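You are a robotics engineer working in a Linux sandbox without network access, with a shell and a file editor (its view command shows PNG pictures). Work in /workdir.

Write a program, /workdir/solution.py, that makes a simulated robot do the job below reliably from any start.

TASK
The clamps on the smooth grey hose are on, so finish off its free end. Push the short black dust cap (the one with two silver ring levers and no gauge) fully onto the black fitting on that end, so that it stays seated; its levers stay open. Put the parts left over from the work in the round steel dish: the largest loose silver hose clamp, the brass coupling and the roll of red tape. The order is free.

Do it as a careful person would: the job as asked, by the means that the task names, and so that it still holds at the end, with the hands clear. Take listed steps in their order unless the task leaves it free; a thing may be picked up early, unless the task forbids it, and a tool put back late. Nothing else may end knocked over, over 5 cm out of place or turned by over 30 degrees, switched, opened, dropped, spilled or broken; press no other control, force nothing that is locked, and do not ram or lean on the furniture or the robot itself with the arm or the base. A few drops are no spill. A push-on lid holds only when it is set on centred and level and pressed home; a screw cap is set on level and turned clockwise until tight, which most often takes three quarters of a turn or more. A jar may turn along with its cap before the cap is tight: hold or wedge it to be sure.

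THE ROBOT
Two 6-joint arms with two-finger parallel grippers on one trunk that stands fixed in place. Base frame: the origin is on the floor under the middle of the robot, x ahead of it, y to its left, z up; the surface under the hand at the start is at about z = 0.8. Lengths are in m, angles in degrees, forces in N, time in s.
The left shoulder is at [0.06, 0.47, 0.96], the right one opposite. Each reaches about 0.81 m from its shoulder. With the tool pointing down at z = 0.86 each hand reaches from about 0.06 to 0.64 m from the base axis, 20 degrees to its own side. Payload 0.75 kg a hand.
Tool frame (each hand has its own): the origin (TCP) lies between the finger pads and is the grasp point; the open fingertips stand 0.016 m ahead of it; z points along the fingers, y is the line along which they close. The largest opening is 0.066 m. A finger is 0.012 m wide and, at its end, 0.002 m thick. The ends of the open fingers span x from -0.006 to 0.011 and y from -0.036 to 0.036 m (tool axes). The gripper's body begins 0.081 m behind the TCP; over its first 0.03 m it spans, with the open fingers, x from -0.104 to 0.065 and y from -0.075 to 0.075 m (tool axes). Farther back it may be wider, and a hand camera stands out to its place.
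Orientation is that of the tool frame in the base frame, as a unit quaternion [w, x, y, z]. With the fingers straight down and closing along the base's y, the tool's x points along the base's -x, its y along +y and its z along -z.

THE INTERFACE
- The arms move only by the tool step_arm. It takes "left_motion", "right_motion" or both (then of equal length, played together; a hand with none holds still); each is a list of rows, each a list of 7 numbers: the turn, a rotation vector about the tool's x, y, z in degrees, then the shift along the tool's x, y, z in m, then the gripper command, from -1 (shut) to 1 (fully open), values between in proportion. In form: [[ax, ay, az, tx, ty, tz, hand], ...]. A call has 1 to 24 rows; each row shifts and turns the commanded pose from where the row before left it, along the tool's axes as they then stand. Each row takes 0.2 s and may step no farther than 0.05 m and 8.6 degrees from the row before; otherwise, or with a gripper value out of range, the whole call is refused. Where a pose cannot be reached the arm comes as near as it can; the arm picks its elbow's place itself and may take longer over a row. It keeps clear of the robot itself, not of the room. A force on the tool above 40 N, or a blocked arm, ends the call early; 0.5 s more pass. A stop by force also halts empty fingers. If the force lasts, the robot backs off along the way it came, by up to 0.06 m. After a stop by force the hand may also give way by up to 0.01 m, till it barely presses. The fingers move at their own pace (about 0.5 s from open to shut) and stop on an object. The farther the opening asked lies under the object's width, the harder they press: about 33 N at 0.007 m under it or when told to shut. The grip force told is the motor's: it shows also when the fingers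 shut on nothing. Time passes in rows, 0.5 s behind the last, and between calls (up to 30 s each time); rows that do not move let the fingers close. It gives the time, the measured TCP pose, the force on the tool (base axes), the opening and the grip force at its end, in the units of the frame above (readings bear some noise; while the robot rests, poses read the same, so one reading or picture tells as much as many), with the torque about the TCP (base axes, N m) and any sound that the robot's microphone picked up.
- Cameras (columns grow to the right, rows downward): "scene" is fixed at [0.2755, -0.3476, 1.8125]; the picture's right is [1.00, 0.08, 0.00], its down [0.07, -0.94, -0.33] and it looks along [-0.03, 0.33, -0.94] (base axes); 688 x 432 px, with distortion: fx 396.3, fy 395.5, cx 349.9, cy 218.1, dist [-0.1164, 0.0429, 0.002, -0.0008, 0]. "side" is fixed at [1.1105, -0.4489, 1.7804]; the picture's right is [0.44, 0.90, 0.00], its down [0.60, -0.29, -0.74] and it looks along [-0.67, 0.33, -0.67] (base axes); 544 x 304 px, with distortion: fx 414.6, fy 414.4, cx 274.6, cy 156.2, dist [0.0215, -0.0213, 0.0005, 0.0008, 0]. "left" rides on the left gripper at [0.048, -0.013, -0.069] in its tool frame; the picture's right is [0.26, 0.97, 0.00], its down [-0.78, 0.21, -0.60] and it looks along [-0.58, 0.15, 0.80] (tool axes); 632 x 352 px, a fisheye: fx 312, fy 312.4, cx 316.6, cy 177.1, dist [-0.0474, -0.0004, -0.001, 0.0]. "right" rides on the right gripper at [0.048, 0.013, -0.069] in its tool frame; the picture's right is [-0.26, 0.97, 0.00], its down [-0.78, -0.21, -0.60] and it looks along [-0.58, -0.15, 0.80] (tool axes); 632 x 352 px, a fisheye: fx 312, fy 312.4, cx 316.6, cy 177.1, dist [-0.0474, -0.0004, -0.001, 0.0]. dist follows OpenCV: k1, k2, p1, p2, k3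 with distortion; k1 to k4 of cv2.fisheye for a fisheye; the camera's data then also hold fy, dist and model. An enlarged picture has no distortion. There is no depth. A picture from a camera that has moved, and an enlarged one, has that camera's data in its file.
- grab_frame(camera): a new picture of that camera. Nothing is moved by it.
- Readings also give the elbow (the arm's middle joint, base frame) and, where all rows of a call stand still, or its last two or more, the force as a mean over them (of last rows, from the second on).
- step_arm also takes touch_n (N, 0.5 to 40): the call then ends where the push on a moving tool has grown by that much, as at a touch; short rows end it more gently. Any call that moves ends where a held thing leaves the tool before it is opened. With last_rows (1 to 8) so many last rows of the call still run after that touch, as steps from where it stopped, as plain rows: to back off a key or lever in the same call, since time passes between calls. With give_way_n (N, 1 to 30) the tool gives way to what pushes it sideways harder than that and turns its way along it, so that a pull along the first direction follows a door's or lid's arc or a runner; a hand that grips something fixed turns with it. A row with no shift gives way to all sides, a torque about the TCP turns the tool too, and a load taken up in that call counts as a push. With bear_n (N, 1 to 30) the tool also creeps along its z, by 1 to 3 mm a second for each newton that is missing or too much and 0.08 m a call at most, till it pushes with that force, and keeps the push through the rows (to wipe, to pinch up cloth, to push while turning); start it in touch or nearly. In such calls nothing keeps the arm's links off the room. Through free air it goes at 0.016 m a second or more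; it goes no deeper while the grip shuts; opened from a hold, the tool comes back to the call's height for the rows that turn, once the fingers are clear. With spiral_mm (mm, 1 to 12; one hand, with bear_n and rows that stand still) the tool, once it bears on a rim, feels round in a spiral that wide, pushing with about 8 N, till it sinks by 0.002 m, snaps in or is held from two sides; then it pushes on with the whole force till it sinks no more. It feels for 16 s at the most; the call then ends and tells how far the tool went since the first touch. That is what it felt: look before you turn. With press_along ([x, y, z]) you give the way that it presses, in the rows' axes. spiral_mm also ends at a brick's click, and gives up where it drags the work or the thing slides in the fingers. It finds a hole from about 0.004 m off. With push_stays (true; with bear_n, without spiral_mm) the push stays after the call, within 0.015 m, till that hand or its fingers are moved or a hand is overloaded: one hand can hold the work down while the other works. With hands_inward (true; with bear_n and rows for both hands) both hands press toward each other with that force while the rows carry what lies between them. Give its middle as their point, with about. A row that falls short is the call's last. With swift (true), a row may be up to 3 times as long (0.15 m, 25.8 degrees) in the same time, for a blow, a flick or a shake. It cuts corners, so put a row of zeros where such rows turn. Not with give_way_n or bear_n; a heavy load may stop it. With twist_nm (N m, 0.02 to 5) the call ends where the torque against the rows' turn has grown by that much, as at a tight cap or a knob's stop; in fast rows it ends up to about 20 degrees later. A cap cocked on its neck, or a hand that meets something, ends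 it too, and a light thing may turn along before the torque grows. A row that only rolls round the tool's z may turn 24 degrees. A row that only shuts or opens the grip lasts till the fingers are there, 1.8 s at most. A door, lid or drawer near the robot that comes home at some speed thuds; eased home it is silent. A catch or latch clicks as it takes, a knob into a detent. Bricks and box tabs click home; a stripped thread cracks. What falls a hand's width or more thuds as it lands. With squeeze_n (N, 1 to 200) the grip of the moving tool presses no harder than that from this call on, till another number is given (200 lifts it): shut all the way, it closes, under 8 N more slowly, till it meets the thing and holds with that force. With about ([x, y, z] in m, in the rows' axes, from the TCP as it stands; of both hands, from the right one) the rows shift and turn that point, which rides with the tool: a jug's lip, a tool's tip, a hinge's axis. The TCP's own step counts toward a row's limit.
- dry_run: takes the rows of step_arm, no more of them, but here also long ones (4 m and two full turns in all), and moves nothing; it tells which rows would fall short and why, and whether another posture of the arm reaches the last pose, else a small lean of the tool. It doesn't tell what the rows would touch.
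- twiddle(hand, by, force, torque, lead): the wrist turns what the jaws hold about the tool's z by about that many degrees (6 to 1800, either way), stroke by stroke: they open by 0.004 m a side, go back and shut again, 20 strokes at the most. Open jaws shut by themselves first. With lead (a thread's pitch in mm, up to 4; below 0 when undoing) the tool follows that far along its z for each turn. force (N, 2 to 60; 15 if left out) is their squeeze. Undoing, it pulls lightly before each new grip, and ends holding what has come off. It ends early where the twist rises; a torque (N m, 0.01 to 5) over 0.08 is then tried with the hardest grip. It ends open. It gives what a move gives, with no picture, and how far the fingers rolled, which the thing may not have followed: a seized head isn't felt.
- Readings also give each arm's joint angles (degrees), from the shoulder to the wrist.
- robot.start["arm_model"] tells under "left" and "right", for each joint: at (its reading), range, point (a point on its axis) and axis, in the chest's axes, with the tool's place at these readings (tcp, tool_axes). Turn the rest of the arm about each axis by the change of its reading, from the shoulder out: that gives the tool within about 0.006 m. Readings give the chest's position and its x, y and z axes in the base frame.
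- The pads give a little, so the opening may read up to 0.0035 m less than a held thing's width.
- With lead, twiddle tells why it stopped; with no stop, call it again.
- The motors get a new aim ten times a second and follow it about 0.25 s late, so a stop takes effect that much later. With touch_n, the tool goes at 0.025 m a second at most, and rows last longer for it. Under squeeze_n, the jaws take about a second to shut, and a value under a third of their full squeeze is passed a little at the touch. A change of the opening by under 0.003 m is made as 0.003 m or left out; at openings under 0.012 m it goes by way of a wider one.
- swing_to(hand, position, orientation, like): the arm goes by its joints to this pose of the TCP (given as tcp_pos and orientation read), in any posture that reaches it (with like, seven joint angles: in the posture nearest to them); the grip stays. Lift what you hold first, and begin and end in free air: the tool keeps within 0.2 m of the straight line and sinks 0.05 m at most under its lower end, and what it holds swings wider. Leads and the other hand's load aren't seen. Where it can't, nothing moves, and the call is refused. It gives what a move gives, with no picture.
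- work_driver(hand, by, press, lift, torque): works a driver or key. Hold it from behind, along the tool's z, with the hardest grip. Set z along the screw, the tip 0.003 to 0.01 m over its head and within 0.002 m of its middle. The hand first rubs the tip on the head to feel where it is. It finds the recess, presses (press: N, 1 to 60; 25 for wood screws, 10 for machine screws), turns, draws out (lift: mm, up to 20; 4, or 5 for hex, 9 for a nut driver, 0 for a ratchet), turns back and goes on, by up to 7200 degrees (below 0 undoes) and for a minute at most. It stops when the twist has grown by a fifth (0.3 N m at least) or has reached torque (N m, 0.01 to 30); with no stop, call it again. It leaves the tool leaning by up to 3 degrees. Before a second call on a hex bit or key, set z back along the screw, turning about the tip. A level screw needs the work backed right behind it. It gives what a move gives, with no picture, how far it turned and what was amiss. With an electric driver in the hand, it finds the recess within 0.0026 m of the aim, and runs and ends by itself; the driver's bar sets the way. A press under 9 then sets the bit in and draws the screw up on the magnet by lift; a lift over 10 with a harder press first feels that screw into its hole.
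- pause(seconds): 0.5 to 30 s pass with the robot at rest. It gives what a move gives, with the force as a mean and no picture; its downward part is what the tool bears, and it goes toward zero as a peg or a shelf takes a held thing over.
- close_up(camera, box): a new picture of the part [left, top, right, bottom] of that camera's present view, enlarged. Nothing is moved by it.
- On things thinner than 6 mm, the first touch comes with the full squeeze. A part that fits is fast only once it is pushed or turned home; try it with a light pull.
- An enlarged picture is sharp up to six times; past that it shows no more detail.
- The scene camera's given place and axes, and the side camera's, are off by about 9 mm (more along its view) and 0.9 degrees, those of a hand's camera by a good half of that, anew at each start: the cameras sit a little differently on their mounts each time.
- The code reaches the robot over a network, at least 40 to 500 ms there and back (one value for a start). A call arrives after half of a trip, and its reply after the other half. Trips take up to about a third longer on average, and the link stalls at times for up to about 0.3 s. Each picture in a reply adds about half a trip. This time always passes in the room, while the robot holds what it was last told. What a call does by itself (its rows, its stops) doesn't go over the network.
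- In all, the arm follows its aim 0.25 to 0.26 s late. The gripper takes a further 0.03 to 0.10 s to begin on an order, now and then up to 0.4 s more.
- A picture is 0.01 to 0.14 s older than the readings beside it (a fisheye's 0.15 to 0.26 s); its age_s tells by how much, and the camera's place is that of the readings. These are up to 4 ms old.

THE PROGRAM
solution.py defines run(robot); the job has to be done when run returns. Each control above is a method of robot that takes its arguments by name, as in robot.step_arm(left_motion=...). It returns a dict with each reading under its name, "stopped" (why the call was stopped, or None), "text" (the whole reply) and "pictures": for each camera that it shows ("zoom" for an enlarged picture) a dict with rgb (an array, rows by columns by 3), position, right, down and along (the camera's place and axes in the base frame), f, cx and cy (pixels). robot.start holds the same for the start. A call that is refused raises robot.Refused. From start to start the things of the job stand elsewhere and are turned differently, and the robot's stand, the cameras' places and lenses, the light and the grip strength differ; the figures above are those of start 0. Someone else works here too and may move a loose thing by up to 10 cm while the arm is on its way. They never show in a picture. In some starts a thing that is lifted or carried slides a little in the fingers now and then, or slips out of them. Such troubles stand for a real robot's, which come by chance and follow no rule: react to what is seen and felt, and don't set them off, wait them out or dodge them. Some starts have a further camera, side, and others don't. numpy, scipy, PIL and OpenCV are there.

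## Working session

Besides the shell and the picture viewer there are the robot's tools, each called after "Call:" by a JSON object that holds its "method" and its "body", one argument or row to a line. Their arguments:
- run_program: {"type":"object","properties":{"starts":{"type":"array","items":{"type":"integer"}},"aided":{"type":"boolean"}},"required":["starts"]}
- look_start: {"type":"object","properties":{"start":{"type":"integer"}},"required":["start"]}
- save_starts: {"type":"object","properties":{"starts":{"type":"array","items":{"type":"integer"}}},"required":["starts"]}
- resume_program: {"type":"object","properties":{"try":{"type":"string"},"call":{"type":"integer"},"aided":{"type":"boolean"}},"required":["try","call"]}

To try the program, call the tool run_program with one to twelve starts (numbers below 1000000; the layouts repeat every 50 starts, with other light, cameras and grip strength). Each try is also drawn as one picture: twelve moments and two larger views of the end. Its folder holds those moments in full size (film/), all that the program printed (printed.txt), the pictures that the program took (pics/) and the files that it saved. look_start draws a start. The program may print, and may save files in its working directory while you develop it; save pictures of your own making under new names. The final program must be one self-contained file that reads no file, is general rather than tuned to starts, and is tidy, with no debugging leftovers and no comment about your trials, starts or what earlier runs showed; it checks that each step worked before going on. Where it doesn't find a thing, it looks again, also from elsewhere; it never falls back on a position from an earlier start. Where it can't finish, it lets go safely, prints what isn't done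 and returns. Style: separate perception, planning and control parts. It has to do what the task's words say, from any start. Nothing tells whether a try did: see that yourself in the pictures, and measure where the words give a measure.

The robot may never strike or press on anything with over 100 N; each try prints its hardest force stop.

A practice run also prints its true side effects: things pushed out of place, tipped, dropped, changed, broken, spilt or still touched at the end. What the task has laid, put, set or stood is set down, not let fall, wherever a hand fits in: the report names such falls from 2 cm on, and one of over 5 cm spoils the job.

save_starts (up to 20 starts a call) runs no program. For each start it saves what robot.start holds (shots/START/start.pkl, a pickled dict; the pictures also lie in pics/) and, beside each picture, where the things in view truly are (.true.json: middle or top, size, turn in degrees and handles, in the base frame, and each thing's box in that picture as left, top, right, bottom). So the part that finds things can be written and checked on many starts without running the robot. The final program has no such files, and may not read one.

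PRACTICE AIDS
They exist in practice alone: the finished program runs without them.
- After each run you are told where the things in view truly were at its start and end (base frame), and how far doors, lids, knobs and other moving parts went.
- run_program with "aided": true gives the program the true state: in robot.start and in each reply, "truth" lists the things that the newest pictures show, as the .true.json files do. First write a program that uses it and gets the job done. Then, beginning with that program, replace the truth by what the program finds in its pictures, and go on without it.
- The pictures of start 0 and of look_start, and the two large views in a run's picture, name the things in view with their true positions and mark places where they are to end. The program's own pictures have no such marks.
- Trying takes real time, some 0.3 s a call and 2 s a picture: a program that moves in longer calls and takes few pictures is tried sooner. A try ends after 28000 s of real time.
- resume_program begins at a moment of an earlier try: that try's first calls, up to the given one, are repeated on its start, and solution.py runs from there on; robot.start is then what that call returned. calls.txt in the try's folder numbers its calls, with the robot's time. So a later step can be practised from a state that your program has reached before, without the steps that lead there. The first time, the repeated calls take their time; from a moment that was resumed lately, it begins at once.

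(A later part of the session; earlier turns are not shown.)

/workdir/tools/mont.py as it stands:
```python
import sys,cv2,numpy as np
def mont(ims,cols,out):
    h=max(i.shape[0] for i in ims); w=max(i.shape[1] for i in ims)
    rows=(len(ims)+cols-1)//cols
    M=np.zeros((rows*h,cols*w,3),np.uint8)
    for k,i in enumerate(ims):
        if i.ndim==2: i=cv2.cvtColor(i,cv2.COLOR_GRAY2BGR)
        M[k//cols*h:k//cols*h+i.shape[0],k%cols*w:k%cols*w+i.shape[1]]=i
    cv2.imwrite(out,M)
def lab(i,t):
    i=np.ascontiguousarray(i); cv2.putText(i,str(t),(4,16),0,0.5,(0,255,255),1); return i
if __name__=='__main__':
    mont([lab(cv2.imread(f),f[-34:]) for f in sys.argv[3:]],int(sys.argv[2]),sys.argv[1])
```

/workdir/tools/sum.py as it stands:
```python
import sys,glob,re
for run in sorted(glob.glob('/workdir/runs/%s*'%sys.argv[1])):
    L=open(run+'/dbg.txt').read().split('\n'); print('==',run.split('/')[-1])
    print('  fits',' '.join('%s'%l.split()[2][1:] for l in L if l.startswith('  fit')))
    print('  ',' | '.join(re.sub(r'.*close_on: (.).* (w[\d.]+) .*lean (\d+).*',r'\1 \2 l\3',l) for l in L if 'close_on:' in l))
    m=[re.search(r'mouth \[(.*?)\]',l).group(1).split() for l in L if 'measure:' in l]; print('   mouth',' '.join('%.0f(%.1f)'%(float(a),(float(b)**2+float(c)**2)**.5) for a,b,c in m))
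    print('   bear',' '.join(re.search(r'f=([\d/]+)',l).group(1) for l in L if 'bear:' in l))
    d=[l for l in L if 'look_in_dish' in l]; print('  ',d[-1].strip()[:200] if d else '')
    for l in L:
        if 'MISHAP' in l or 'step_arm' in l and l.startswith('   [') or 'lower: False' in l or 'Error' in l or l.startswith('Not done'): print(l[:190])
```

Call:
{"method": "run_program", "body": {
  "starts": [34,8,9,10,24,25]
}}

```text
start 34: the program ran to its end; ended at 582 s after 406 calls; force stops 6, the hardest at 40 N; side effects: coupling was dropped, not set down; brass coupling was let fall 7 cm into its place; picture: runs/024_start34/film.png
truly, at the start (base frame, m): wide hose clamp middle [0.472, 0.018, 0.805], turned 48.0 degrees; steel parts dish middle [0.423, 0.19, 0.821], turned 160.0 degrees; cam adapter middle [0.528, -0.331, 0.817], turned -132.0 degrees; brass coupling middle [0.344, -0.047, 0.814], turned -64.0 degrees; insulating tape middle [0.364, -0.235, 0.809], turned -116.0 degrees; dust cap first cam lever middle [0.391, -0.036, 0.818], turned to 125.0 degrees (shut 0.0, open 125.0); dust cap second cam lever middle [0.391, -0.104, 0.818], turned to 125.0 degrees (shut 0.0, open 125.0); dust cap middle [0.419, -0.07, 0.818], turned 90.0 degrees; wide clamp screw middle [0.476, 0.042, 0.805], turned to -0.0 degrees (shut 0.0, open 720.0); rear clamp screw middle [0.534, -0.359, 0.827], turned to 0.0 degrees (shut 0.0, open 1980.0); nut driver middle [0.578, -0.028, 0.816], turned 94.0 degrees; gauge coupler first cam lever middle [0.559, 0.191, 0.818], turned to 0.0 degrees (shut 0.0, open 125.0); test valve lever middle [0.566, 0.265, 0.845], turned to 0.0 degrees (shut 0.0, open 90.0); gauge coupler middle [0.582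, 0.24, 0.827], turned -177.0 degrees; gauge coupler second cam lever middle [0.61, 0.193, 0.818], turned to 0.0 degrees (shut 0.0, open 125.0); outlet hose middle [0.658, -0.318, 0.847]
truly, at the end (base frame, m): wide hose clamp middle [0.418, 0.151, 0.819], turned 41.0 degrees; steel parts dish middle [0.42, 0.186, 0.821], turned 165.0 degrees; cam adapter middle [0.527, -0.336, 0.817], turned -130.0 degrees; brass coupling middle [0.369, 0.1, 0.813], turned -31.0 degrees; insulating tape middle [0.395, 0.199, 0.823], turned -73.0 degrees; dust cap first cam lever middle [0.505, -0.356, 0.821], turned to 125.0 degrees (shut 0.0, open 125.0); dust cap middle [0.505, -0.312, 0.821], turned -130.0 degrees; battery plug middle [0.635, 0.537, 0.893], turned 90.0 degrees; pump rocker switch middle [0.631, 0.594, 0.869], turned to -12.0 degrees (shut -12.0, open 12.0); dust cap second cam lever middle [0.549, -0.304, 0.821], turned to 125.0 degrees (shut 0.0, open 125.0); battery isolator knob middle [0.629, 0.661, 0.877], turned to 0.0 degrees (shut 0.0, open 90.0); test valve lever middle [0.566, 0.265, 0.845], turned to 0.0 degrees (shut 0.0, open 90.0); wide clamp screw middle [0.425, 0.174, 0.819], turned to 0.0 degrees (shut 0.0, open 720.0); battery lead middle [0.694, 0.643, 0.987]; worn rubber gasket middle [0.655, 0.45, 0.802], turned 90.0 degrees; gauge coupler middle [0.582, 0.24, 0.827], turned -177.0 degrees
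truly, parts that move: dust cap first cam lever turns from 0 (shut) to 125 (open) degrees: 125 at the start, 125 to 125 on the way, 125 at the end; dust cap second cam lever turns from 0 (shut) to 125 (open) degrees: 125 at the start, 125 to 125 on the way, 125 at the end; wide clamp screw turns from 0 (shut) to 720 (open) degrees: -0 at the start, -0 to -0 on the way, 0 at the end; rear clamp screw turns from 0 (shut) to 1980 (open) degrees: 0 at the start, 0 to 0 on the way, 0 at the end; gauge coupler first cam lever turns from 0 (shut) to 125 (open) degrees: 0 at the start, 0 to 0 on the way, 0 at the end; test valve lever turns from 0 (shut) to 90 (open) degrees: 0 at the start, 0 to 0 on the way, 0 at the end; gauge coupler second cam lever turns from 0 (shut) to 125 (open) degrees: 0 at the start, 0 to 0 on the way, 0 at the end; pump rocker switch turns from -12 (shut) to 12 (open) degrees: -12 at the start, -12 to -12 on the way, -12 at the end
While dealing with the brass coupling: the brass coupling slipped out of the left hand.
While dealing with the brass coupling: the brass coupling is out of reach.
While dealing with the brass coupling: the brass coupling is out of reach.
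While dealing with the red tape: the left hand lost sight of the red tape.
While dealing with the brass coupling: the brass coupling is out of reach.
While dealing with the brass coupling: the brass coupling is out of reach.
While dealing with the brass coupling: the brass coupling is out of reach.
Not done: the brass coupling is not seen in the dish.

start 8: the program ran to its end; ended at 586 s after 319 calls; force stops 0; side effects: none; picture: runs/024_start8/film.png
truly, at the start (base frame, m): wide hose clamp middle [0.494, 0.014, 0.805], turned -133.0 degrees; steel parts dish middle [0.4, 0.23, 0.821], turned 90.0 degrees; cam adapter middle [0.528, -0.281, 0.817], turned -132.0 degrees; brass coupling middle [0.301, 0.096, 0.814], turned -51.0 degrees; insulating tape middle [0.344, -0.214, 0.809], turned 38.0 degrees; dust cap second cam lever middle [0.391, -0.054, 0.818], turned to 125.0 degrees (shut 0.0, open 125.0); dust cap first cam lever middle [0.391, 0.014, 0.818], turned to 125.0 degrees (shut 0.0, open 125.0); dust cap middle [0.419, -0.02, 0.818], turned 90.0 degrees; nut driver middle [0.578, 0.022, 0.816], turned 94.0 degrees; gauge coupler first cam lever middle [0.559, 0.241, 0.818], turned to 0.0 degrees (shut 0.0, open 125.0); outlet hose middle [0.658, -0.268, 0.847]; test valve lever middle [0.566, 0.315, 0.845], turned to 0.0 degrees (shut 0.0, open 90.0); gauge coupler middle [0.582, 0.29, 0.827], turned -177.0 degrees; gauge coupler second cam lever middle [0.61, 0.243, 0.818], turned to 0.0 degrees (shut 0.0, open 125.0); timber offcut middle [0.69, -0.264, 0.818], turned 90.0 degrees
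truly, at the end (base frame, m): wide hose clamp middle [0.494, 0.014, 0.805], turned -133.0 degrees; steel parts dish middle [0.4, 0.23, 0.821], turned 90.0 degrees; cam adapter middle [0.527, -0.282, 0.817], turned -132.0 degrees; brass coupling middle [0.425, 0.229, 0.828], turned -97.0 degrees; insulating tape middle [0.374, 0.245, 0.823], turned 91.0 degrees; dust cap first cam lever middle [0.504, -0.301, 0.826], turned to 125.0 degrees (shut 0.0, open 125.0); battery plug middle [0.635, 0.587, 0.893], turned 90.0 degrees; test valve lever middle [0.566, 0.315, 0.845], turned to 0.0 degrees (shut 0.0, open 90.0); dust cap middle [0.505, -0.257, 0.822], turned -131.0 degrees; pump rocker switch middle [0.631, 0.644, 0.869], turned to -12.0 degrees (shut -12.0, open 12.0); gauge needle middle [0.583, 0.269, 0.855], turned to 0.0 degrees (shut 0.0, open 270.0); dust cap second cam lever middle [0.549, -0.25, 0.815], turned to 125.0 degrees (shut 0.0, open 125.0); gauge coupler middle [0.582, 0.29, 0.827], turned -177.0 degrees; battery isolator knob middle [0.629, 0.711, 0.877], turned to 0.0 degrees (shut 0.0, open 90.0); worn rubber gasket middle [0.655, 0.5, 0.802], turned 90.0 degrees; gauge coupler first cam lever middle [0.559, 0.241, 0.818], turned to 0.0 degrees (shut 0.0, open 125.0)
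truly, parts that move: dust cap second cam lever turns from 0 (shut) to 125 (open) degrees: 125 at the start, 125 to 125 on the way, 125 at the end; dust cap first cam lever turns from 0 (shut) to 125 (open) degrees: 125 at the start, 125 to 125 on the way, 125 at the end; gauge coupler first cam lever turns from 0 (shut) to 125 (open) degrees: 0 at the start, 0 to 0 on the way, 0 at the end; test valve lever turns from 0 (shut) to 90 (open) degrees: 0 at the start, 0 to 0 on the way, 0 at the end; gauge coupler second cam lever turns from 0 (shut) to 125 (open) degrees: 0 at the start, 0 to 0 on the way, 0 at the end; pump rocker switch turns from -12 (shut) to 12 (open) degrees: -12 at the start, -12 to -12 on the way, -12 at the end; battery isolator knob turns from 0 (shut) to 90 (open) degrees: 0 at the start, 0 to 0 on the way, 0 at the end; rear clamp screw turns from 0 (shut) to 1980 (open) degrees: 0 at the start, 0 to 0.2 on the way, 0.2 at the end
While dealing with the wide clamp: the wide clamp is out of reach.
While dealing with the wide clamp: the wide clamp is out of reach.
While dealing with the wide clamp: the wide clamp is out of reach.
While dealing with the wide clamp: the wide clamp is out of reach.
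While dealing with the wide clamp: the wide clamp is out of reach.
While dealing with the wide clamp: the wide clamp is out of reach.
Not done: the wide clamp is not seen in the dish.

start 9: the program ran to its end; ended at 445 s after 311 calls; force stops 0; side effects: none; picture: runs/024_start9/film.png
truly, at the start (base frame, m): wide hose clamp middle [0.457, -0.061, 0.805], turned 8.0 degrees; steel parts dish middle [0.379, 0.189, 0.821], turned 24.0 degrees; cam adapter middle [0.478, -0.331, 0.817], turned -132.0 degrees; brass coupling middle [0.274, 0.02, 0.814], turned -50.0 degrees; insulating tape middle [0.302, -0.213, 0.809], turned 177.0 degrees; dust cap second cam lever middle [0.341, -0.104, 0.818], turned to 125.0 degrees (shut 0.0, open 125.0); dust cap middle [0.369, -0.07, 0.818], turned 90.0 degrees; dust cap first cam lever middle [0.341, -0.036, 0.818], turned to 125.0 degrees (shut 0.0, open 125.0); rear clamp screw middle [0.484, -0.359, 0.827], turned to 0.0 degrees (shut 0.0, open 1980.0); wide clamp screw middle [0.476, -0.047, 0.805], turned to -0.0 degrees (shut 0.0, open 720.0); outlet hose middle [0.608, -0.318, 0.847]; nut driver middle [0.528, -0.028, 0.816], turned 94.0 degrees; gauge coupler first cam lever middle [0.509, 0.191, 0.818], turned to 0.0 degrees (shut 0.0, open 125.0); timber offcut middle [0.64, -0.314, 0.818], turned 90.0 degrees; test valve lever middle [0.516, 0.265, 0.845], turned to 0.0 degrees (shut 0.0, open 90.0); gauge coupler middle [0.532, 0.24, 0.827], turned -177.0 degrees
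truly, at the end (base frame, m): wide hose clamp middle [0.391, 0.166, 0.819], turned 49.0 degrees; steel parts dish middle [0.385, 0.189, 0.821], turned 31.0 degrees; cam adapter middle [0.477, -0.336, 0.817], turned -130.0 degrees; brass coupling middle [0.416, 0.214, 0.828], turned -74.0 degrees; insulating tape middle [0.364, 0.211, 0.823], turned -100.0 degrees; dust cap first cam lever middle [0.456, -0.355, 0.832], turned to 125.0 degrees (shut 0.0, open 125.0); rear clamp screw middle [0.484, -0.364, 0.827], turned to 0.0 degrees (shut 0.0, open 1980.0); dust cap middle [0.454, -0.312, 0.822], turned -128.0 degrees; battery plug middle [0.585, 0.537, 0.893], turned 90.0 degrees; pump rocker switch middle [0.581, 0.594, 0.869], turned to -12.0 degrees (shut -12.0, open 12.0); dust cap second cam lever middle [0.497, -0.304, 0.81], turned to 125.0 degrees (shut 0.0, open 125.0); battery isolator knob middle [0.58, 0.661, 0.877], turned to 0.0 degrees (shut 0.0, open 90.0); test valve lever middle [0.516, 0.265, 0.845], turned to 0.0 degrees (shut 0.0, open 90.0); wide clamp screw middle [0.395, 0.19, 0.819], turned to 0.0 degrees (shut 0.0, open 720.0); battery lead middle [0.644, 0.643, 0.987]; worn rubber gasket middle [0.605, 0.45, 0.802], turned 90.0 degrees
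truly, parts that move: dust cap second cam lever turns from 0 (shut) to 125 (open) degrees: 125 at the start, 125 to 125 on the way, 125 at the end; dust cap first cam lever turns from 0 (shut) to 125 (open) degrees: 125 at the start, 125 to 125 on the way, 125 at the end; rear clamp screw turns from 0 (shut) to 1980 (open) degrees: 0 at the start, 0 to 0 on the way, 0 at the end; wide clamp screw turns from 0 (shut) to 720 (open) degrees: -0 at the start, -0 to -0 on the way, 0 at the end; gauge coupler first cam lever turns from 0 (shut) to 125 (open) degrees: 0 at the start, 0 to 0 on the way, 0 at the end; test valve lever turns from 0 (shut) to 90 (open) degrees: 0 at the start, 0 to 0 on the way, 0 at the end; pump rocker switch turns from -12 (shut) to 12 (open) degrees: -12 at the start, -12 to -12 on the way, -12 at the end; battery isolator knob turns from 0 (shut) to 90 (open) degrees: 0 at the start, 0 to 0 on the way, 0 at the end
While dealing with the brass coupling: the left hand lost sight of the brass coupling.

start 10: the program ran to its end; ended at 438 s after 260 calls; force stops 0; side effects: none; picture: runs/024_start10/film.png
truly, at the start (base frame, m): wide hose clamp middle [0.501, 0.074, 0.805], turned 95.0 degrees; steel parts dish middle [0.423, 0.289, 0.821], turned 89.0 degrees; cam adapter middle [0.528, -0.281, 0.817], turned -132.0 degrees; brass coupling middle [0.399, 0.072, 0.814], turned 36.0 degrees; insulating tape middle [0.357, -0.131, 0.809], turned 110.0 degrees; dust cap first cam lever middle [0.391, 0.014, 0.818], turned to 125.0 degrees (shut 0.0, open 125.0); dust cap middle [0.419, -0.02, 0.818], turned 90.0 degrees; wide clamp screw middle [0.487, 0.093, 0.805], turned to -0.0 degrees (shut 0.0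, open 720.0); dust cap second cam lever middle [0.391, -0.054, 0.818], turned to 125.0 degrees (shut 0.0, open 125.0); nut driver middle [0.578, 0.022, 0.816], turned 94.0 degrees; gauge coupler first cam lever middle [0.559, 0.241, 0.818], turned to 0.0 degrees (shut 0.0, open 125.0); test valve lever middle [0.566, 0.315, 0.845], turned to 0.0 degrees (shut 0.0, open 90.0); gauge coupler middle [0.582, 0.29, 0.827], turned -177.0 degrees; gauge coupler second cam lever middle [0.61, 0.243, 0.818], turned to 0.0 degrees (shut 0.0, open 125.0)
truly, at the end (base frame, m): wide hose clamp middle [0.42, 0.255, 0.819], turned 20.0 degrees; steel parts dish middle [0.426, 0.289, 0.821], turned 85.0 degrees; cam adapter middle [0.527, -0.283, 0.817], turned -131.0 degrees; brass coupling middle [0.464, 0.285, 0.828], turned 81.0 degrees; insulating tape middle [0.411, 0.305, 0.829], turned 146.0 degrees; wide clamp screw middle [0.435, 0.274, 0.819], turned to 0.0 degrees (shut 0.0, open 720.0); dust cap first cam lever middle [0.504, -0.303, 0.822], turned to 125.0 degrees (shut 0.0, open 125.0); test valve lever middle [0.566, 0.315, 0.845], turned to 0.0 degrees (shut 0.0, open 90.0); battery plug middle [0.635, 0.587, 0.893], turned 90.0 degrees; dust cap middle [0.505, -0.258, 0.822], turned -131.0 degrees; pump rocker switch middle [0.631, 0.644, 0.869], turned to -12.0 degrees (shut -12.0, open 12.0); gauge needle middle [0.583, 0.269, 0.855], turned to 0.0 degrees (shut 0.0, open 270.0); dust cap second cam lever middle [0.549, -0.251, 0.82], turned to 125.0 degrees (shut 0.0, open 125.0); gauge coupler middle [0.582, 0.29, 0.827], turned -177.0 degrees; battery isolator knob middle [0.629, 0.711, 0.877], turned to 0.0 degrees (shut 0.0, open 90.0); worn rubber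 gasket middle [0.655, 0.5, 0.802], turned 90.0 degrees
truly, parts that move: dust cap first cam lever turns from 0 (shut) to 125 (open) degrees: 125 at the start, 125 to 125 on the way, 125 at the end; wide clamp screw turns from 0 (shut) to 720 (open) degrees: -0 at the start, -0 to -0 on the way, 0 at the end; dust cap second cam lever turns from 0 (shut) to 125 (open) degrees: 125 at the start, 125 to 125 on the way, 125 at the end; gauge coupler first cam lever turns from 0 (shut) to 125 (open) degrees: 0 at the start, 0 to 0 on the way, 0 at the end; test valve lever turns from 0 (shut) to 90 (open) degrees: 0 at the start, 0 to 0 on the way, 0 at the end; gauge coupler second cam lever turns from 0 (shut) to 125 (open) degrees: 0 at the start, 0 to 0 on the way, 0 at the end; pump rocker switch turns from -12 (shut) to 12 (open) degrees: -12 at the start, -12 to -12 on the way, -12 at the end; battery isolator knob turns from 0 (shut) to 90 (open) degrees: 0 at the start, 0 to 0 on the way, 0 at the end

start 24: the program ran to its end; ended at 581 s after 386 calls; force stops 1, the hardest at 53 N; side effects: coupling on the floor; picture: runs/024_start24/film.png
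truly, at the start (base frame, m): wide hose clamp middle [0.435, 0.053, 0.805], turned 16.0 degrees; steel parts dish middle [0.383, 0.197, 0.821], turned -36.0 degrees; cam adapter middle [0.478, -0.331, 0.817], turned -132.0 degrees; brass coupling middle [0.298, -0.04, 0.814], turned 155.0 degrees; insulating tape middle [0.291, -0.177, 0.809], turned -39.0 degrees; dust cap second cam lever middle [0.341, -0.104, 0.818], turned to 125.0 degrees (shut 0.0, open 125.0); dust cap middle [0.369, -0.07, 0.818], turned 90.0 degrees; dust cap first cam lever middle [0.341, -0.036, 0.818], turned to 125.0 degrees (shut 0.0, open 125.0); wide clamp screw middle [0.451, 0.07, 0.805], turned to -0.0 degrees (shut 0.0, open 720.0); nut driver middle [0.528, -0.028, 0.816], turned 94.0 degrees; gauge coupler first cam lever middle [0.509, 0.191, 0.818], turned to 0.0 degrees (shut 0.0, open 125.0); test valve lever middle [0.516, 0.265, 0.845], turned to 0.0 degrees (shut 0.0, open 90.0); gauge coupler middle [0.532, 0.24, 0.827], turned -177.0 degrees; gauge coupler second cam lever middle [0.56, 0.193, 0.818], turned to 0.0 degrees (shut 0.0, open 125.0); rear clamp screw middle [0.484, -0.359, 0.827], turned to 0.0 degrees (shut 0.0, open 1980.0); outlet hose middle [0.608, -0.318, 0.847]
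truly, at the end (base frame, m): wide hose clamp middle [0.392, 0.168, 0.819], turned -34.0 degrees; steel parts dish middle [0.381, 0.198, 0.821], turned -37.0 degrees; cam adapter middle [0.478, -0.341, 0.817], turned -128.0 degrees; brass coupling middle [0.399, -0.459, 0.014], turned -101.0 degrees; insulating tape middle [0.357, 0.217, 0.823], turned 40.0 degrees; dust cap first cam lever middle [0.456, -0.361, 0.828], turned to 125.0 degrees (shut 0.0, open 125.0); dust cap middle [0.455, -0.317, 0.821], turned -128.0 degrees; battery plug middle [0.585, 0.537, 0.893], turned 90.0 degrees; pump rocker switch middle [0.581, 0.594, 0.869], turned to -12.0 degrees (shut -12.0, open 12.0); dust cap second cam lever middle [0.498, -0.308, 0.814], turned to 125.0 degrees (shut 0.0, open 125.0); battery isolator knob middle [0.58, 0.661, 0.877], turned to 0.0 degrees (shut 0.0, open 90.0); test valve lever middle [0.516, 0.265, 0.845], turned to 0.0 degrees (shut 0.0, open 90.0); battery lead middle [0.644, 0.643, 0.987]; worn rubber gasket middle [0.605, 0.45, 0.802], turned 90.0 degrees; wide clamp screw middle [0.416, 0.166, 0.819], turned to 0.0 degrees (shut 0.0, open 720.0); outlet hose middle [0.609, -0.321, 0.849]
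truly, parts that move: dust cap second cam lever turns from 0 (shut) to 125 (open) degrees: 125 at the start, 125 to 125 on the way, 125 at the end; dust cap first cam lever turns from 0 (shut) to 125 (open) degrees: 125 at the start, 125 to 125 on the way, 125 at the end; wide clamp screw turns from 0 (shut) to 720 (open) degrees: -0 at the start, -0 to -0 on the way, 0 at the end; gauge coupler first cam lever turns from 0 (shut) to 125 (open) degrees: 0 at the start, 0 to 0 on the way, 0 at the end; test valve lever turns from 0 (shut) to 90 (open) degrees: 0 at the start, 0 to 0 on the way, 0 at the end; gauge coupler second cam lever turns from 0 (shut) to 125 (open) degrees: 0 at the start, 0 to 0 on the way, 0 at the end; rear clamp screw turns from 0 (shut) to 1980 (open) degrees: 0 at the start, 0 to 0 on the way, 0 at the end; pump rocker switch turns from -12 (shut) to 12 (open) degrees: -12 at the start, -12 to -12 on the way, -12 at the end
While dealing with the brass coupling: stopped in row 1 (right hand): the force on the tool passed its limit at 53 N (the readings are from after the stop); the
While dealing with the brass coupling: the brass coupling is not seen in the dish.
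While dealing with the brass coupling: the brass coupling is not seen in the dish.
While dealing with the brass coupling: the brass coupling is not seen in the dish.
While dealing with the brass coupling: the brass coupling is not seen in the dish.

start 25: the program ran to its end; ended at 709 s after 499 calls; force stops 6, the hardest at 40 N; side effects: none; picture: runs/024_start25/film.png
truly, at the start (base frame, m): wide hose clamp middle [0.458, 0.023, 0.805], turned 15.0 degrees; steel parts dish middle [0.367, 0.164, 0.821], turned -164.0 degrees; cam adapter middle [0.528, -0.331, 0.817], turned -132.0 degrees; brass coupling middle [0.333, -0.046, 0.814], turned -173.0 degrees; insulating tape middle [0.324, -0.122, 0.809], turned 98.0 degrees; dust cap second cam lever middle [0.391, -0.104, 0.818], turned to 125.0 degrees (shut 0.0, open 125.0); dust cap middle [0.419, -0.07, 0.818], turned 90.0 degrees; dust cap first cam lever middle [0.391, -0.036, 0.818], turned to 125.0 degrees (shut 0.0, open 125.0); wide clamp screw middle [0.475, 0.04, 0.805], turned to -0.0 degrees (shut 0.0, open 720.0); gauge coupler first cam lever middle [0.559, 0.191, 0.818], turned to 0.0 degrees (shut 0.0, open 125.0); test valve lever middle [0.566, 0.265, 0.845], turned to 0.0 degrees (shut 0.0, open 90.0); nut driver middle [0.578, -0.028, 0.816], turned 94.0 degrees; gauge coupler middle [0.582, 0.24, 0.827], turned -177.0 degrees; gauge coupler second cam lever middle [0.61, 0.193, 0.818], turned to 0.0 degrees (shut 0.0, open 125.0); rear clamp screw middle [0.534, -0.359, 0.827], turned to 0.0 degrees (shut 0.0, open 1980.0); pump outlet clamp screw middle [0.684, -0.206, 0.855], turned to 630.0 degrees (shut 0.0, open 720.0)
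truly, at the end (base frame, m): wide hose clamp middle [0.358, 0.13, 0.819], turned -79.0 degrees; steel parts dish middle [0.367, 0.163, 0.821], turned -165.0 degrees; cam adapter middle [0.529, -0.342, 0.817], turned -128.0 degrees; brass coupling middle [0.4, 0.166, 0.828], turned 83.0 degrees; insulating tape middle [0.353, 0.183, 0.829], turned 109.0 degrees; dust cap first cam lever middle [0.507, -0.363, 0.823], turned to 125.0 degrees (shut 0.0, open 125.0); rear clamp screw middle [0.537, -0.37, 0.829], turned to 0.9 degrees (shut 0.0, open 1980.0); dust cap middle [0.506, -0.318, 0.821], turned -128.0 degrees; battery plug middle [0.635, 0.537, 0.893], turned 90.0 degrees; dust cap second cam lever middle [0.549, -0.309, 0.819], turned to 125.0 degrees (shut 0.0, open 125.0); pump rocker switch middle [0.631, 0.594, 0.869], turned to -12.0 degrees (shut -12.0, open 12.0); test valve lever middle [0.566, 0.265, 0.845], turned to 0.0 degrees (shut 0.0, open 90.0); battery lead middle [0.694, 0.643, 0.987]; worn rubber gasket middle [0.655, 0.45, 0.802], turned 90.0 degrees; gauge needle middle [0.583, 0.219, 0.855], turned to 0.0 degrees (shut 0.0, open 270.0); outlet hose middle [0.659, -0.321, 0.849]
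truly, parts that move: dust cap second cam lever turns from 0 (shut) to 125 (open) degrees: 125 at the start, 125 to 125 on the way, 125 at the end; dust cap first cam lever turns from 0 (shut) to 125 (open) degrees: 125 at the start, 125 to 125 on the way, 125 at the end; wide clamp screw turns from 0 (shut) to 720 (open) degrees: -0 at the start, -0 to -0 on the way, 0 at the end; gauge coupler first cam lever turns from 0 (shut) to 125 (open) degrees: 0 at the start, 0 to 0 on the way, 0 at the end; test valve lever turns from 0 (shut) to 90 (open) degrees: 0 at the start, 0 to 0 on the way, 0 at the end; gauge coupler second cam lever turns from 0 (shut) to 125 (open) degrees: 0 at the start, 0 to 0 on the way, 0 at the end; rear clamp screw turns from 0 (shut) to 1980 (open) degrees: 0 at the start, 0 to 0.9 on the way, 0.9 at the end; pump outlet clamp screw turns from 0 (shut) to 720 (open) degrees: 630 at the start, 630 to 630 on the way, 630 at the end
While dealing with the dust cap: the cap did not go home.
```

```bash
cd /workdir && python3 tools/sum.py 024 | cut -c1-420
```

```text
== 024_start10
  fits .43 .56 .42 .46 .42 .49 .64 .33 .63 .62 .62 .59 .63 .56 .77 .79 .78 .78 .79 .75 .53 .65 .69 .45 .46 .47 .47 .34 .32 .33 .43 .49 .51 .50 .51 .48 .47 .50 .48 .62 .53 .56 .51 .51 .49 .49 .43 .42 .42 .48 .34 .32 .52 .29 .35 .66 .43 .58 .71
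   L w21.4 l4 | L w43.2 l19 | R w13.4 l26 | L w13.6 l3 | R w37.0 l19 | R w22.2 l10
   mouth 42(13.2) 26(7.3) 21(2.2) 14(0.5) 10(0.5) 6(2.1) 3(0.4) -1(0.6) -4(0.5) -12(0.4) -15(0.4) -18(0.5)
   bear 8/8 14/14 19/19 0/0
   [259] look_in_dish: coupling(0.039 0.002 0.816 y85 p1) clamp(-0.009 -0.034 0.821 y21 p-0) tape(-0.015 0.014 0.819 y33 p-4)
     [122] lower: False(0.401 0.283 0.835 y150 p-0)[ 1.2 -1.3  8.7]
   [236] step_arm  ['heard: snap']
== 024_start24
  fits .45 .50 .59 .37 .34 .73 .00 .00 .74 .00 .00 .65 .66 .66 .62 .68 .66 .77 .76 .75 .74 .74 .73 .59 .65 .62 .43 .47 .44 .40 .31 .32 .32 .41 .47 .51 .51 .44 .51 .51 .48 .48 .48 .50 .51 .52 .47 .46 .47 .52 .47 .47 .45 .47 .46 .52 .37 .36 .54 .35 .33 .70 .63 .61 .69 .03 .01 .70 .02 .00 .70 .11 .68 .65 .59 .12
   L w43.1 l8 | R w13.0 l2 | L w14.0 l2 | R w36.1 l16 | R w22.7 l11
   mouth 45(10.3) 26(3.0) 21(0.6) 15(1.2) 10(1.6) 6(1.8) 3(1.0) -1(0.3) -5(1.0) -10(0.9) -17(0.4) -21(0.5)
   bear 8/8 14/14 19/19 23/23 26/26 29/28 0/0
   [385] look_in_dish: clamp(0.004 -0.027 0.817 y-45 p-1) tape(-0.023 0.019 0.814 y24 p1) coupling(0.016 0.026 0.813 y30 p-0)
   [29] step_arm stopped in row 1 (right hand): the force on the tool passed its limit at 53 N (the reading []
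   MISHAP in close_on stopped in row 1 (right hand): the force on the tool passed its limit at 53 N (the readings are from after the stop); the commanded pose is now the me
   [44] step_arm  ['heard: thud, thud, thud, thud']
   MISHAP in stow the brass coupling is not seen in the dish
   MISHAP in stow the brass coupling is not seen in the dish
   [287] step_arm  ['heard: snap']
   MISHAP in stow the brass coupling is not seen in the dish
   MISHAP in stow the brass coupling is not seen in the dish
== 024_start25
  fits .44 .50 .52 .55 .54 .71 .72 .45 .63 .63 .61 .63 .71 .32 .40 .81 .80 .79 .75 .71 .71 .51 .70 .63 .41 .44 .41 .41 .30 .34 .33 .47 .47 .49 .48 .44 .48 .48 .48 .44 .48 .45 .46 .41 .43 .42 .41 .48 .41 .42 .42 .43 .33 .46 .32 .30 .51 .30 .46 .36 .37 .37 .35 .48 .35 .36 .37 .34 .33 .51 .31 .28 .51 .31 .47 .37 .33 .35 .34 .49 .36 .36 .32 .33 .29 .49 .28 .27 .51 .28 .47 .35 .34 .32 .34 .49 .36 .36 .34 .33 .26 .51 .24 .
   L w22.0 l16 | L w42.8 l24 | R w13.0 l3 | L w12.8 l10 | R w36.0 l19 | R w22.1 l11 | R w22.1 l11
   mouth 44(5.7) 26(1.7) 20(1.2) 15(2.1) 10(0.5) 6(0.4) 3(0.6) -0(0.3) -5(0.2) -12(1.6) -17(1.7) -19(3.2) 41(9.8) 28(1.3) 23(1.5) 15(0.5) 9(0.5) 6(0.5) 4(1.1) -0(0.2) -5(0.4) -11(0.3) -14(0.9) -12(3.6) 36(0.9) 26(4.8) 20(6.9) 14(1.6) 11(2.5) 7(3.3) 2(0.8) 0(0.3) -5(0.4) -10(0.2) -15(0.7) -16(1.4) 38(10.2) 28(2.6) 23(2.1) 15(2.2) 10(0.4) 6(0.7) 2(0.6) -0(0.8) -5(0.6) -12(0.7) -16(3.5) -22(2.9) 42(10.8) 29(0.7) 22(1.5)
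   bear 8/8 14/14 19/19 23/19 26/21 29/23 32/24 35/27 39/31 44/36 49/41 0/0 8/8 14/14 19/19 23/23 26/23 29/26 32/27 35/27 39/28 44/28 49/33 0/0 8/8 14/14 19/19 23/20 26/22 29/24 32/25 35/25 39/26 41/26 46/31 0/0 8/8 14/14 0/0
   [498] look_in_dish: coupling(0.035 0.003 0.816 y-100 p-1) clamp(-0.013 -0.026 0.822 y-92 p2) tape(-0.013 0.020 0.821 y3 p-1)
     [139] lower: False(0.371 0.192 0.838 y120 p-8)[ 1.7 -2.4  9.3]
   [265] step_arm stopped in row 4 (right hand): the force on the tool passed its limit at 40 N (the reading []
   [266] step_arm stopped in row 8 (right hand): the force on the tool passed its limit at 40 N (the reading []
   [267] step_arm stopped in row 9 (right hand): the force on the tool passed its limit at 40 N (the reading []
   [268] step_arm stopped in row 9 (right hand): the force on the tool passed its limit at 40 N (the reading []
   [269] step_arm stopped in row 7 (right hand): the force on the tool passed its limit at 40 N (the reading []
   [346] step_arm stopped in row 4 (right hand): the arm was blocked; the commanded pose is now the measured []
   [347] step_arm stopped in row 8 (right hand): the arm was blocked; the commanded pose is now the measured []
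   [393] step_arm stopped in row 3 (right hand): the force on the tool passed its limit at 40 N (the reading []
   [394] step_arm stopped in row 8 (right hand): the arm was blocked; the commanded pose is now the measured []
   [476] step_arm  ['heard: snap']
== 024_start34
  fits .45 .56 .52 .45 .43 .61 .60 .60 .64 .71 .31 .41 .73 .74 .74 .74 .07 .07 .74 .74 .74 .49 .71 .61 .45 .47 .45 .46 .37 .32 .32 .44 .49 .52 .51 .46 .52 .52 .51 .49 .50 .52 .52 .59 .51 .51 .49 .53 .48 .48 .41 .42 .36 .53 .34 .30 .54 .28 .51 .52 .55 .50 .53 .52 .50 .46 .41 .41 .38 .53 .30 .29 .54 .26 .36 .71 .61 .61 .71 .60 .61
   L w25.0 l22 | L w43.2 l27 | R w13.6 l3 | L w13.4 l10 | R w36.0 l15 | R w22.8 l11
   mouth 35(5.8) 26(5.9) 21(1.1) 15(2.7) 10(0.8) 6(0.8) 2(0.7) -0(0.2) -6(0.5) -10(0.8) -16(0.8) -18(0.9) 42(5.6) 27(1.4) 20(3.1) 16(3.1) 9(1.1) 6(0.8) 3(0.8) -1(0.9) -4(0.7) -11(0.5) -17(0.5) -21(0.5)
   bear 8/8 14/10 19/11 23/15 26/18 29/18 32/21 32/22 36/26 41/31 46/36 0/0 8/8 14/14 19/19 23/23 26/25 29/25 32/28 35/29 39/33 0/0
   [405] look_in_dish: clamp(-0.006 -0.035 0.823 y38 p-4) tape(-0.025 0.012 0.815 y-0 p-1)
   [24] step_arm stopped in row 3 (left hand): the held thing left the tool; the commanded pose is now the  []
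   MISHAP in stow the brass coupling slipped out of the left hand
   MISHAP in stow the brass coupling is out of reach
   MISHAP in stow the brass coupling is out of reach
   MISHAP in close_on the left hand lost sight of the red tape
   [293] step_arm stopped in row 5 (right hand): the force on the tool passed its limit at 40 N (the reading []
   [296] step_arm stopped in row 4 (right hand): the force on the tool passed its limit at 40 N (the reading []
   [298] step_arm stopped in row 4 (right hand): the arm was blocked; the commanded pose is now the measured []
   [299] step_arm stopped in row 8 (right hand): the arm was blocked; the commanded pose is now the measured []
   [300] step_arm stopped in row 9 (right hand): the force on the tool passed its limit at 40 N (the reading []
   [301] step_arm stopped in row 9 (right hand): the force on the tool passed its limit at 40 N (the reading []
   [341] step_arm stopped in row 3 (right hand): the force on the tool passed its limit at 40 N (the reading []
   [343] step_arm stopped in row 4 (right hand): the force on the tool passed its limit at 40 N (the reading []
   [344] step_arm  ['heard: snap']
   MISHAP in stow the brass coupling is out of reach
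   MISHAP in stow the brass coupling is out of reach
   MISHAP in stow the brass coupling is out of reach
Not done: the brass coupling is not seen in the dish.
== 024_start8
  fits .50 .56 .50 .55 .57 .19 .74 .69 .51 .76 .77 .75 .73 .70 .70 .49 .69 .65 .43 .46 .45 .41 .33 .25 .29 .42 .48 .52 .51 .50 .50 .51 .51 .51 .47 .47 .46 .42 .53 .43 .44 .45 .44 .44 .38 .52 .39 .34 .54 .35 .32 .71 .51 .62 .71 .52 .66
   L w26.7 l12 | R w13.7 l2 | L w13.7 l5 | R w37.0 l20 | R w22.3 l10
   mouth 38(10.5) 26(1.8) 21(1.0) 15(1.0) 10(0.2) 6(0.6) 3(1.4) 2(0.1) -1(0.7) -5(0.5) -11(1.2) -16(1.8) -16(2.3)
   bear 8/8 14/14 0/0
   [318] look_in_dish: coupling(0.025 0.002 0.816 y82 p-4) tape(-0.026 0.019 0.815 y40 p-4)
   MISHAP in stow the wide clamp is out of reach
   MISHAP in stow the wide clamp is out of reach
   MISHAP in stow the wide clamp is out of reach
   [246] step_arm  ['heard: snap']
   MISHAP in stow the wide clamp is out of reach
   MISHAP in stow the wide clamp is out of reach
   MISHAP in stow the wide clamp is out of reach
Not done: the wide clamp is not seen in the dish.
== 024_start9
  fits .45 .53 .55 .00 .00 .69 .55 .58 .67 .73 .40 .65 .69 .68 .64 .65 .65 .65 .73 .53 .80 .79 .78 .72 .66 .65 .47 .69 .17 .58 .43 .45 .43 .39 .28 .31 .32 .36 .47 .50 .50 .45 .51 .49 .50 .48 .47 .50 .48 .49 .43 .47 .45 .49 .38 .39 .40 .40 .38 .48 .32 .32 .51 .33 .32 .71 .36 .53 .59
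   L w21.4 l9 | R w43.0 l2 | L w43.3 l4 | R w12.7 l2 | L w13.4 l4 | R w36.0 l17 | R w22.4 l13
   mouth 47(21.8) 26(4.4) 21(1.8) 16(0.9) 9(0.7) 6(0.9) 3(0.7) -0(0.7) -6(0.8) -11(0.7) -17(0.7) -18(0.6)
   bear 8/8 14/14 19/19 23/23 0/0
   [310] look_in_dish: coupling(0.030 0.023 0.816 y104 p3) clamp(-0.000 -0.026 0.815 y50 p4) tape(-0.021 0.022 0.811 y26 p5)
   MISHAP in close_on the left hand lost sight of the brass coupling
     [164] lower: False(0.386 0.236 0.830 y150 p0)[ 4.6 -2.9 25.2]
   [289] step_arm  ['heard: snap']
```

```bash
cd /workdir && cat tools/dbg.sh tools/calls.py tools/fits.py; head -60 runs/024_start34/dbg.txt | cut -c1-220
```

```text
#!/bin/bash
# dbg.sh RUN [from] [to]
sed -n "${2:-1},${3:-400}p" /workdir/runs/$1*/dbg.txt | grep -v '^  File\|^    [a-z~^]\|^      *[~^]\|^Traceback' | cut -c1-${W:-200}
import sys,glob,pickle,numpy as np
np.set_printoptions(precision=4,suppress=True,linewidth=200)
run=glob.glob('/workdir/runs/%s*'%sys.argv[1])[0]; a,b=int(sys.argv[2]),int(sys.argv[3]); h=sys.argv[4]
L=pickle.load(open(run+'/log.pkl','rb'))
for i,(n,k,r) in enumerate(L):
    if a<=i<=b and 'left_tcp_pos' in r:
        m=np.array(k.get(h+'_motion',[[0]*7]))
        print(i,n[:4],len(m),np.round(m[:,3:6].sum(0)*1000,1),'p',np.round(r[h+'_tcp_pos'],4),'F',np.round(r[h+'_ft_force']),'w%.1f'%(1000*r[h+'_gripper_width']),'t%.0f'%r['clock'],(r.get('stopped') or '')[:40],r.get('heard',''))
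import sys,glob,cv2,numpy as np
sys.path.insert(0,'/workdir/tools')
from mont import mont,lab
run=glob.glob('/workdir/runs/%s*'%sys.argv[1])[0]; a=int(sys.argv[2]); b=int(sys.argv[3]); size=int(sys.argv[4]) if len(sys.argv)>4 else 380
fs=[f for f in sorted(glob.glob(run+'/**/fit*.jpg',recursive=True)) if a<=int(f[-7:-4])<=b]
ims=[cv2.imread(f) for f in fs]; ims=[cv2.resize(im,None,fx=size/max(im.shape),fy=size/max(im.shape),interpolation=cv2.INTER_AREA) for im in ims]
ims=[cv2.copyMakeBorder(im,0,size-im.shape[0],0,size-im.shape[1],cv2.BORDER_CONSTANT) for im in ims]
mont(ims,max(1,min(len(ims),1900//size)),'/workdir/v/a.png')
  fit1  score 0.45 moved [-6.8  3.2  0.9] [0.2 0.  0.5] at [0.357 0.058 1.025] yaw 179.4 pitch 0.5
  fit2  score 0.56 moved [-6.7 -1.1 -1.2] [ 0.2 -0.7  0. ] at [ 0.359 -0.226  1.03 ] yaw 180.0 pitch -0.1
[2] look_round [coupling dish fitting] [coupling clamp tape cap]
     [6] search: {dish: 0.98, fitting: 0.95, cap: 0.9, coupling: 1.0, clamp: 0.82, tape: 0.98} dish(0.404 0.177 0.800 y0 p0) fitting(0.496 -0.317 0.821 y136 p5) cap(0.378 -0.083 0.818 y180 p0) coupling(0.325 -0.059 0.800
[6] stow coupling
[6] inspect L coupling
     [8] spot: {coupling: 0.98, cap: 0.86, clamp: 0.81, tape: 0.51}(0.337 -0.060 0.800 y120 p0)
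  fit3  score 0.52 moved [ 8.4 -6.8 -0.2] [-5.7  0.9 -1.4] at [ 0.339 -0.049  0.8  ] yaw 118.6 pitch -0.8
  fit4  score 0.45 moved [ 3.2 -1.2  1.1] [-0.1  0.2 -0.3] at [ 0.338 -0.046  0.801] yaw 118.2 pitch -1.0
  fit5  score 0.43 moved [-0.9 -2.4 -2.7] [ 0.5 -0.   0.2] at [ 0.341 -0.046  0.799] yaw 118.5 pitch -1.0
     [22] close_on: L p[ 0.337 -0.045  0.822] off[-0.  1. -8.] w25.0 q[ 67.  45.  69. -21.  52.  15.] s0.531 lean 22 twist 4 err [-1.4  0.  -1.9]
   [24] step_arm stopped in row 3 (left hand): the held thing left the tool; the commanded pose is now the  []
   MISHAP in stow the brass coupling slipped out of the left hand
While dealing with the brass coupling: the brass coupling slipped out of the left hand.
[24] look_round [coupling] [coupling clamp tape cap]
     [28] search: {cap: 0.9, coupling: 1.0, clamp: 0.82, tape: 0.98} dish(0.404 0.177 0.800 y0 p0) fitting(0.496 -0.317 0.821 y136 p5) cap(0.378 -0.082 0.818 y180 p0) coupling(0.348 0.089 0.800 y150 p0) clamp(0.452 0.004
[28] stow coupling
[28] inspect L coupling
     [31] spot: {coupling: 0.98, cap: 0.53, clamp: 0.71}(0.364 0.087 0.800 y150 p0)
[31] inspect L coupling
     [33] spot: {coupling: 0.99, cap: 0.43, clamp: 0.67}(0.365 0.089 0.800 y150 p0)
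[33] inspect L coupling
     [35] spot: {coupling: 0.99, cap: 0.43, clamp: 0.71}(0.365 0.088 0.800 y150 p0)
[35] inspect L coupling
     [37] spot: {coupling: 0.99, cap: 0.43, clamp: 0.71}(0.365 0.088 0.800 y150 p0)
   MISHAP in stow the brass coupling is out of reach
While dealing with the brass coupling: the brass coupling is out of reach.
[37] look_round [coupling] [coupling clamp tape cap]
     [41] search: {cap: 0.91, coupling: 1.0, clamp: 0.82, tape: 0.98} dish(0.404 0.177 0.800 y0 p0) fitting(0.496 -0.317 0.821 y136 p5) cap(0.378 -0.082 0.818 y180 p0) coupling(0.348 0.089 0.800 y150 p0) clamp(0.452 0.00
[41] stow coupling
[41] inspect L coupling
     [43] spot: {coupling: 0.98, cap: 0.54, clamp: 0.67}(0.364 0.087 0.800 y150 p0)
[43] inspect L coupling
     [45] spot: {coupling: 0.99, cap: 0.45, clamp: 0.76}(0.365 0.089 0.800 y150 p0)
[45] inspect L coupling
     [47] spot: {coupling: 0.99, cap: 0.43, clamp: 0.67}(0.365 0.089 0.800 y150 p0)
[47] inspect L coupling
     [49] spot: {coupling: 0.99, cap: 0.42, clamp: 0.67}(0.365 0.089 0.800 y150 p0)
   MISHAP in stow the brass coupling is out of reach
While dealing with the brass coupling: the brass coupling is out of reach.
[49] look_round [clamp] [coupling clamp tape cap]
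     [53] search: {cap: 0.9, coupling: 1.0, clamp: 0.82, tape: 0.98} dish(0.404 0.177 0.800 y0 p0) fitting(0.496 -0.317 0.821 y136 p5) cap(0.378 -0.082 0.818 y180 p0) coupling(0.349 0.089 0.800 y150 p0) clamp(0.452 0.004
[53] stow clamp
[53] inspect L clamp
     [55] spot: {clamp: 0.86, cap: 0.76, coupling: 0.0}(0.464 0.003 0.800 y45 p0)
  fit6  score 0.61 moved [ 9.3  3.1 10.3] [-1.3  3.7 -1.3] at [0.469 0.012 0.81 ] yaw 43.7 pitch -3.7
  fit7  score 0.60 moved [ 2.6 -0.2 -0.1] [ 0.1 -0.2  1.1] at [0.471 0.013 0.81 ] yaw 44.8 pitch -3.5
  fit8  score 0.60 moved [ 0.9  1.4 -1.9] [ 0.2 -0.   1.5] at [0.47  0.015 0.808] yaw 46.3 pitch -3.5
     [73] close_on: L p[0.472 0.02  0.829] off[-2. -1. -6.] w43.2 q[ 40.  51.  58.  27.  58. -64.] s0.556 lean 27 twist -53 err [ 1.  -0.   0.7]
  fit9  score 0.64 moved [14.   3.4 -0.1] [-3.4  1.4  0. ] at [0.418 0.181 0.8  ] yaw -0.0 pitch -1.4
     [81] lower: True(0.416 0.143 0.840 y80 p-10)[1.8 1.2 1.2]
     [82] let_go: L p[0.417 0.143 0.84 ] off[-4.  1. -9.] w53.2 q[ 39.  31.  89.  10.  55. -66.] s0.471
  fit10  score 0.71 moved [-3.1 -5.5  0.6] [-0.   0.1 -0. ] at [0.415 0.175 0.801] yaw -0.0 pitch -1.5
  fit11  score 0.31 moved [-1.6  2.5  2.5] [-5.9  5.7  3. ] at [0.412 0.141 0.822] yaw 43.0 pitch 5.5
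  fit12  score 0.41 moved [-1.3  4.8  4.5] [-8.5 11.4  8. ] at [0.41  0.142 0.825] yaw 48.3 pitch 0.1
     [88] look_in_dish: clamp(-0.004 -0.033 0.825 y48 p0)
[88] stow tape
[89] inspect R tape
     [91] spot: {tape: 0.98, cap: 0.19}(0.357 -0.230 0.800 y0 p0)
  fit13  score 0.73 moved [ 3.1 -4.1 -3.3] [ 1.4  2.3 -0. ] at [ 0.36  -0.234  0.797] yaw 0.0 pitch -2.3
```

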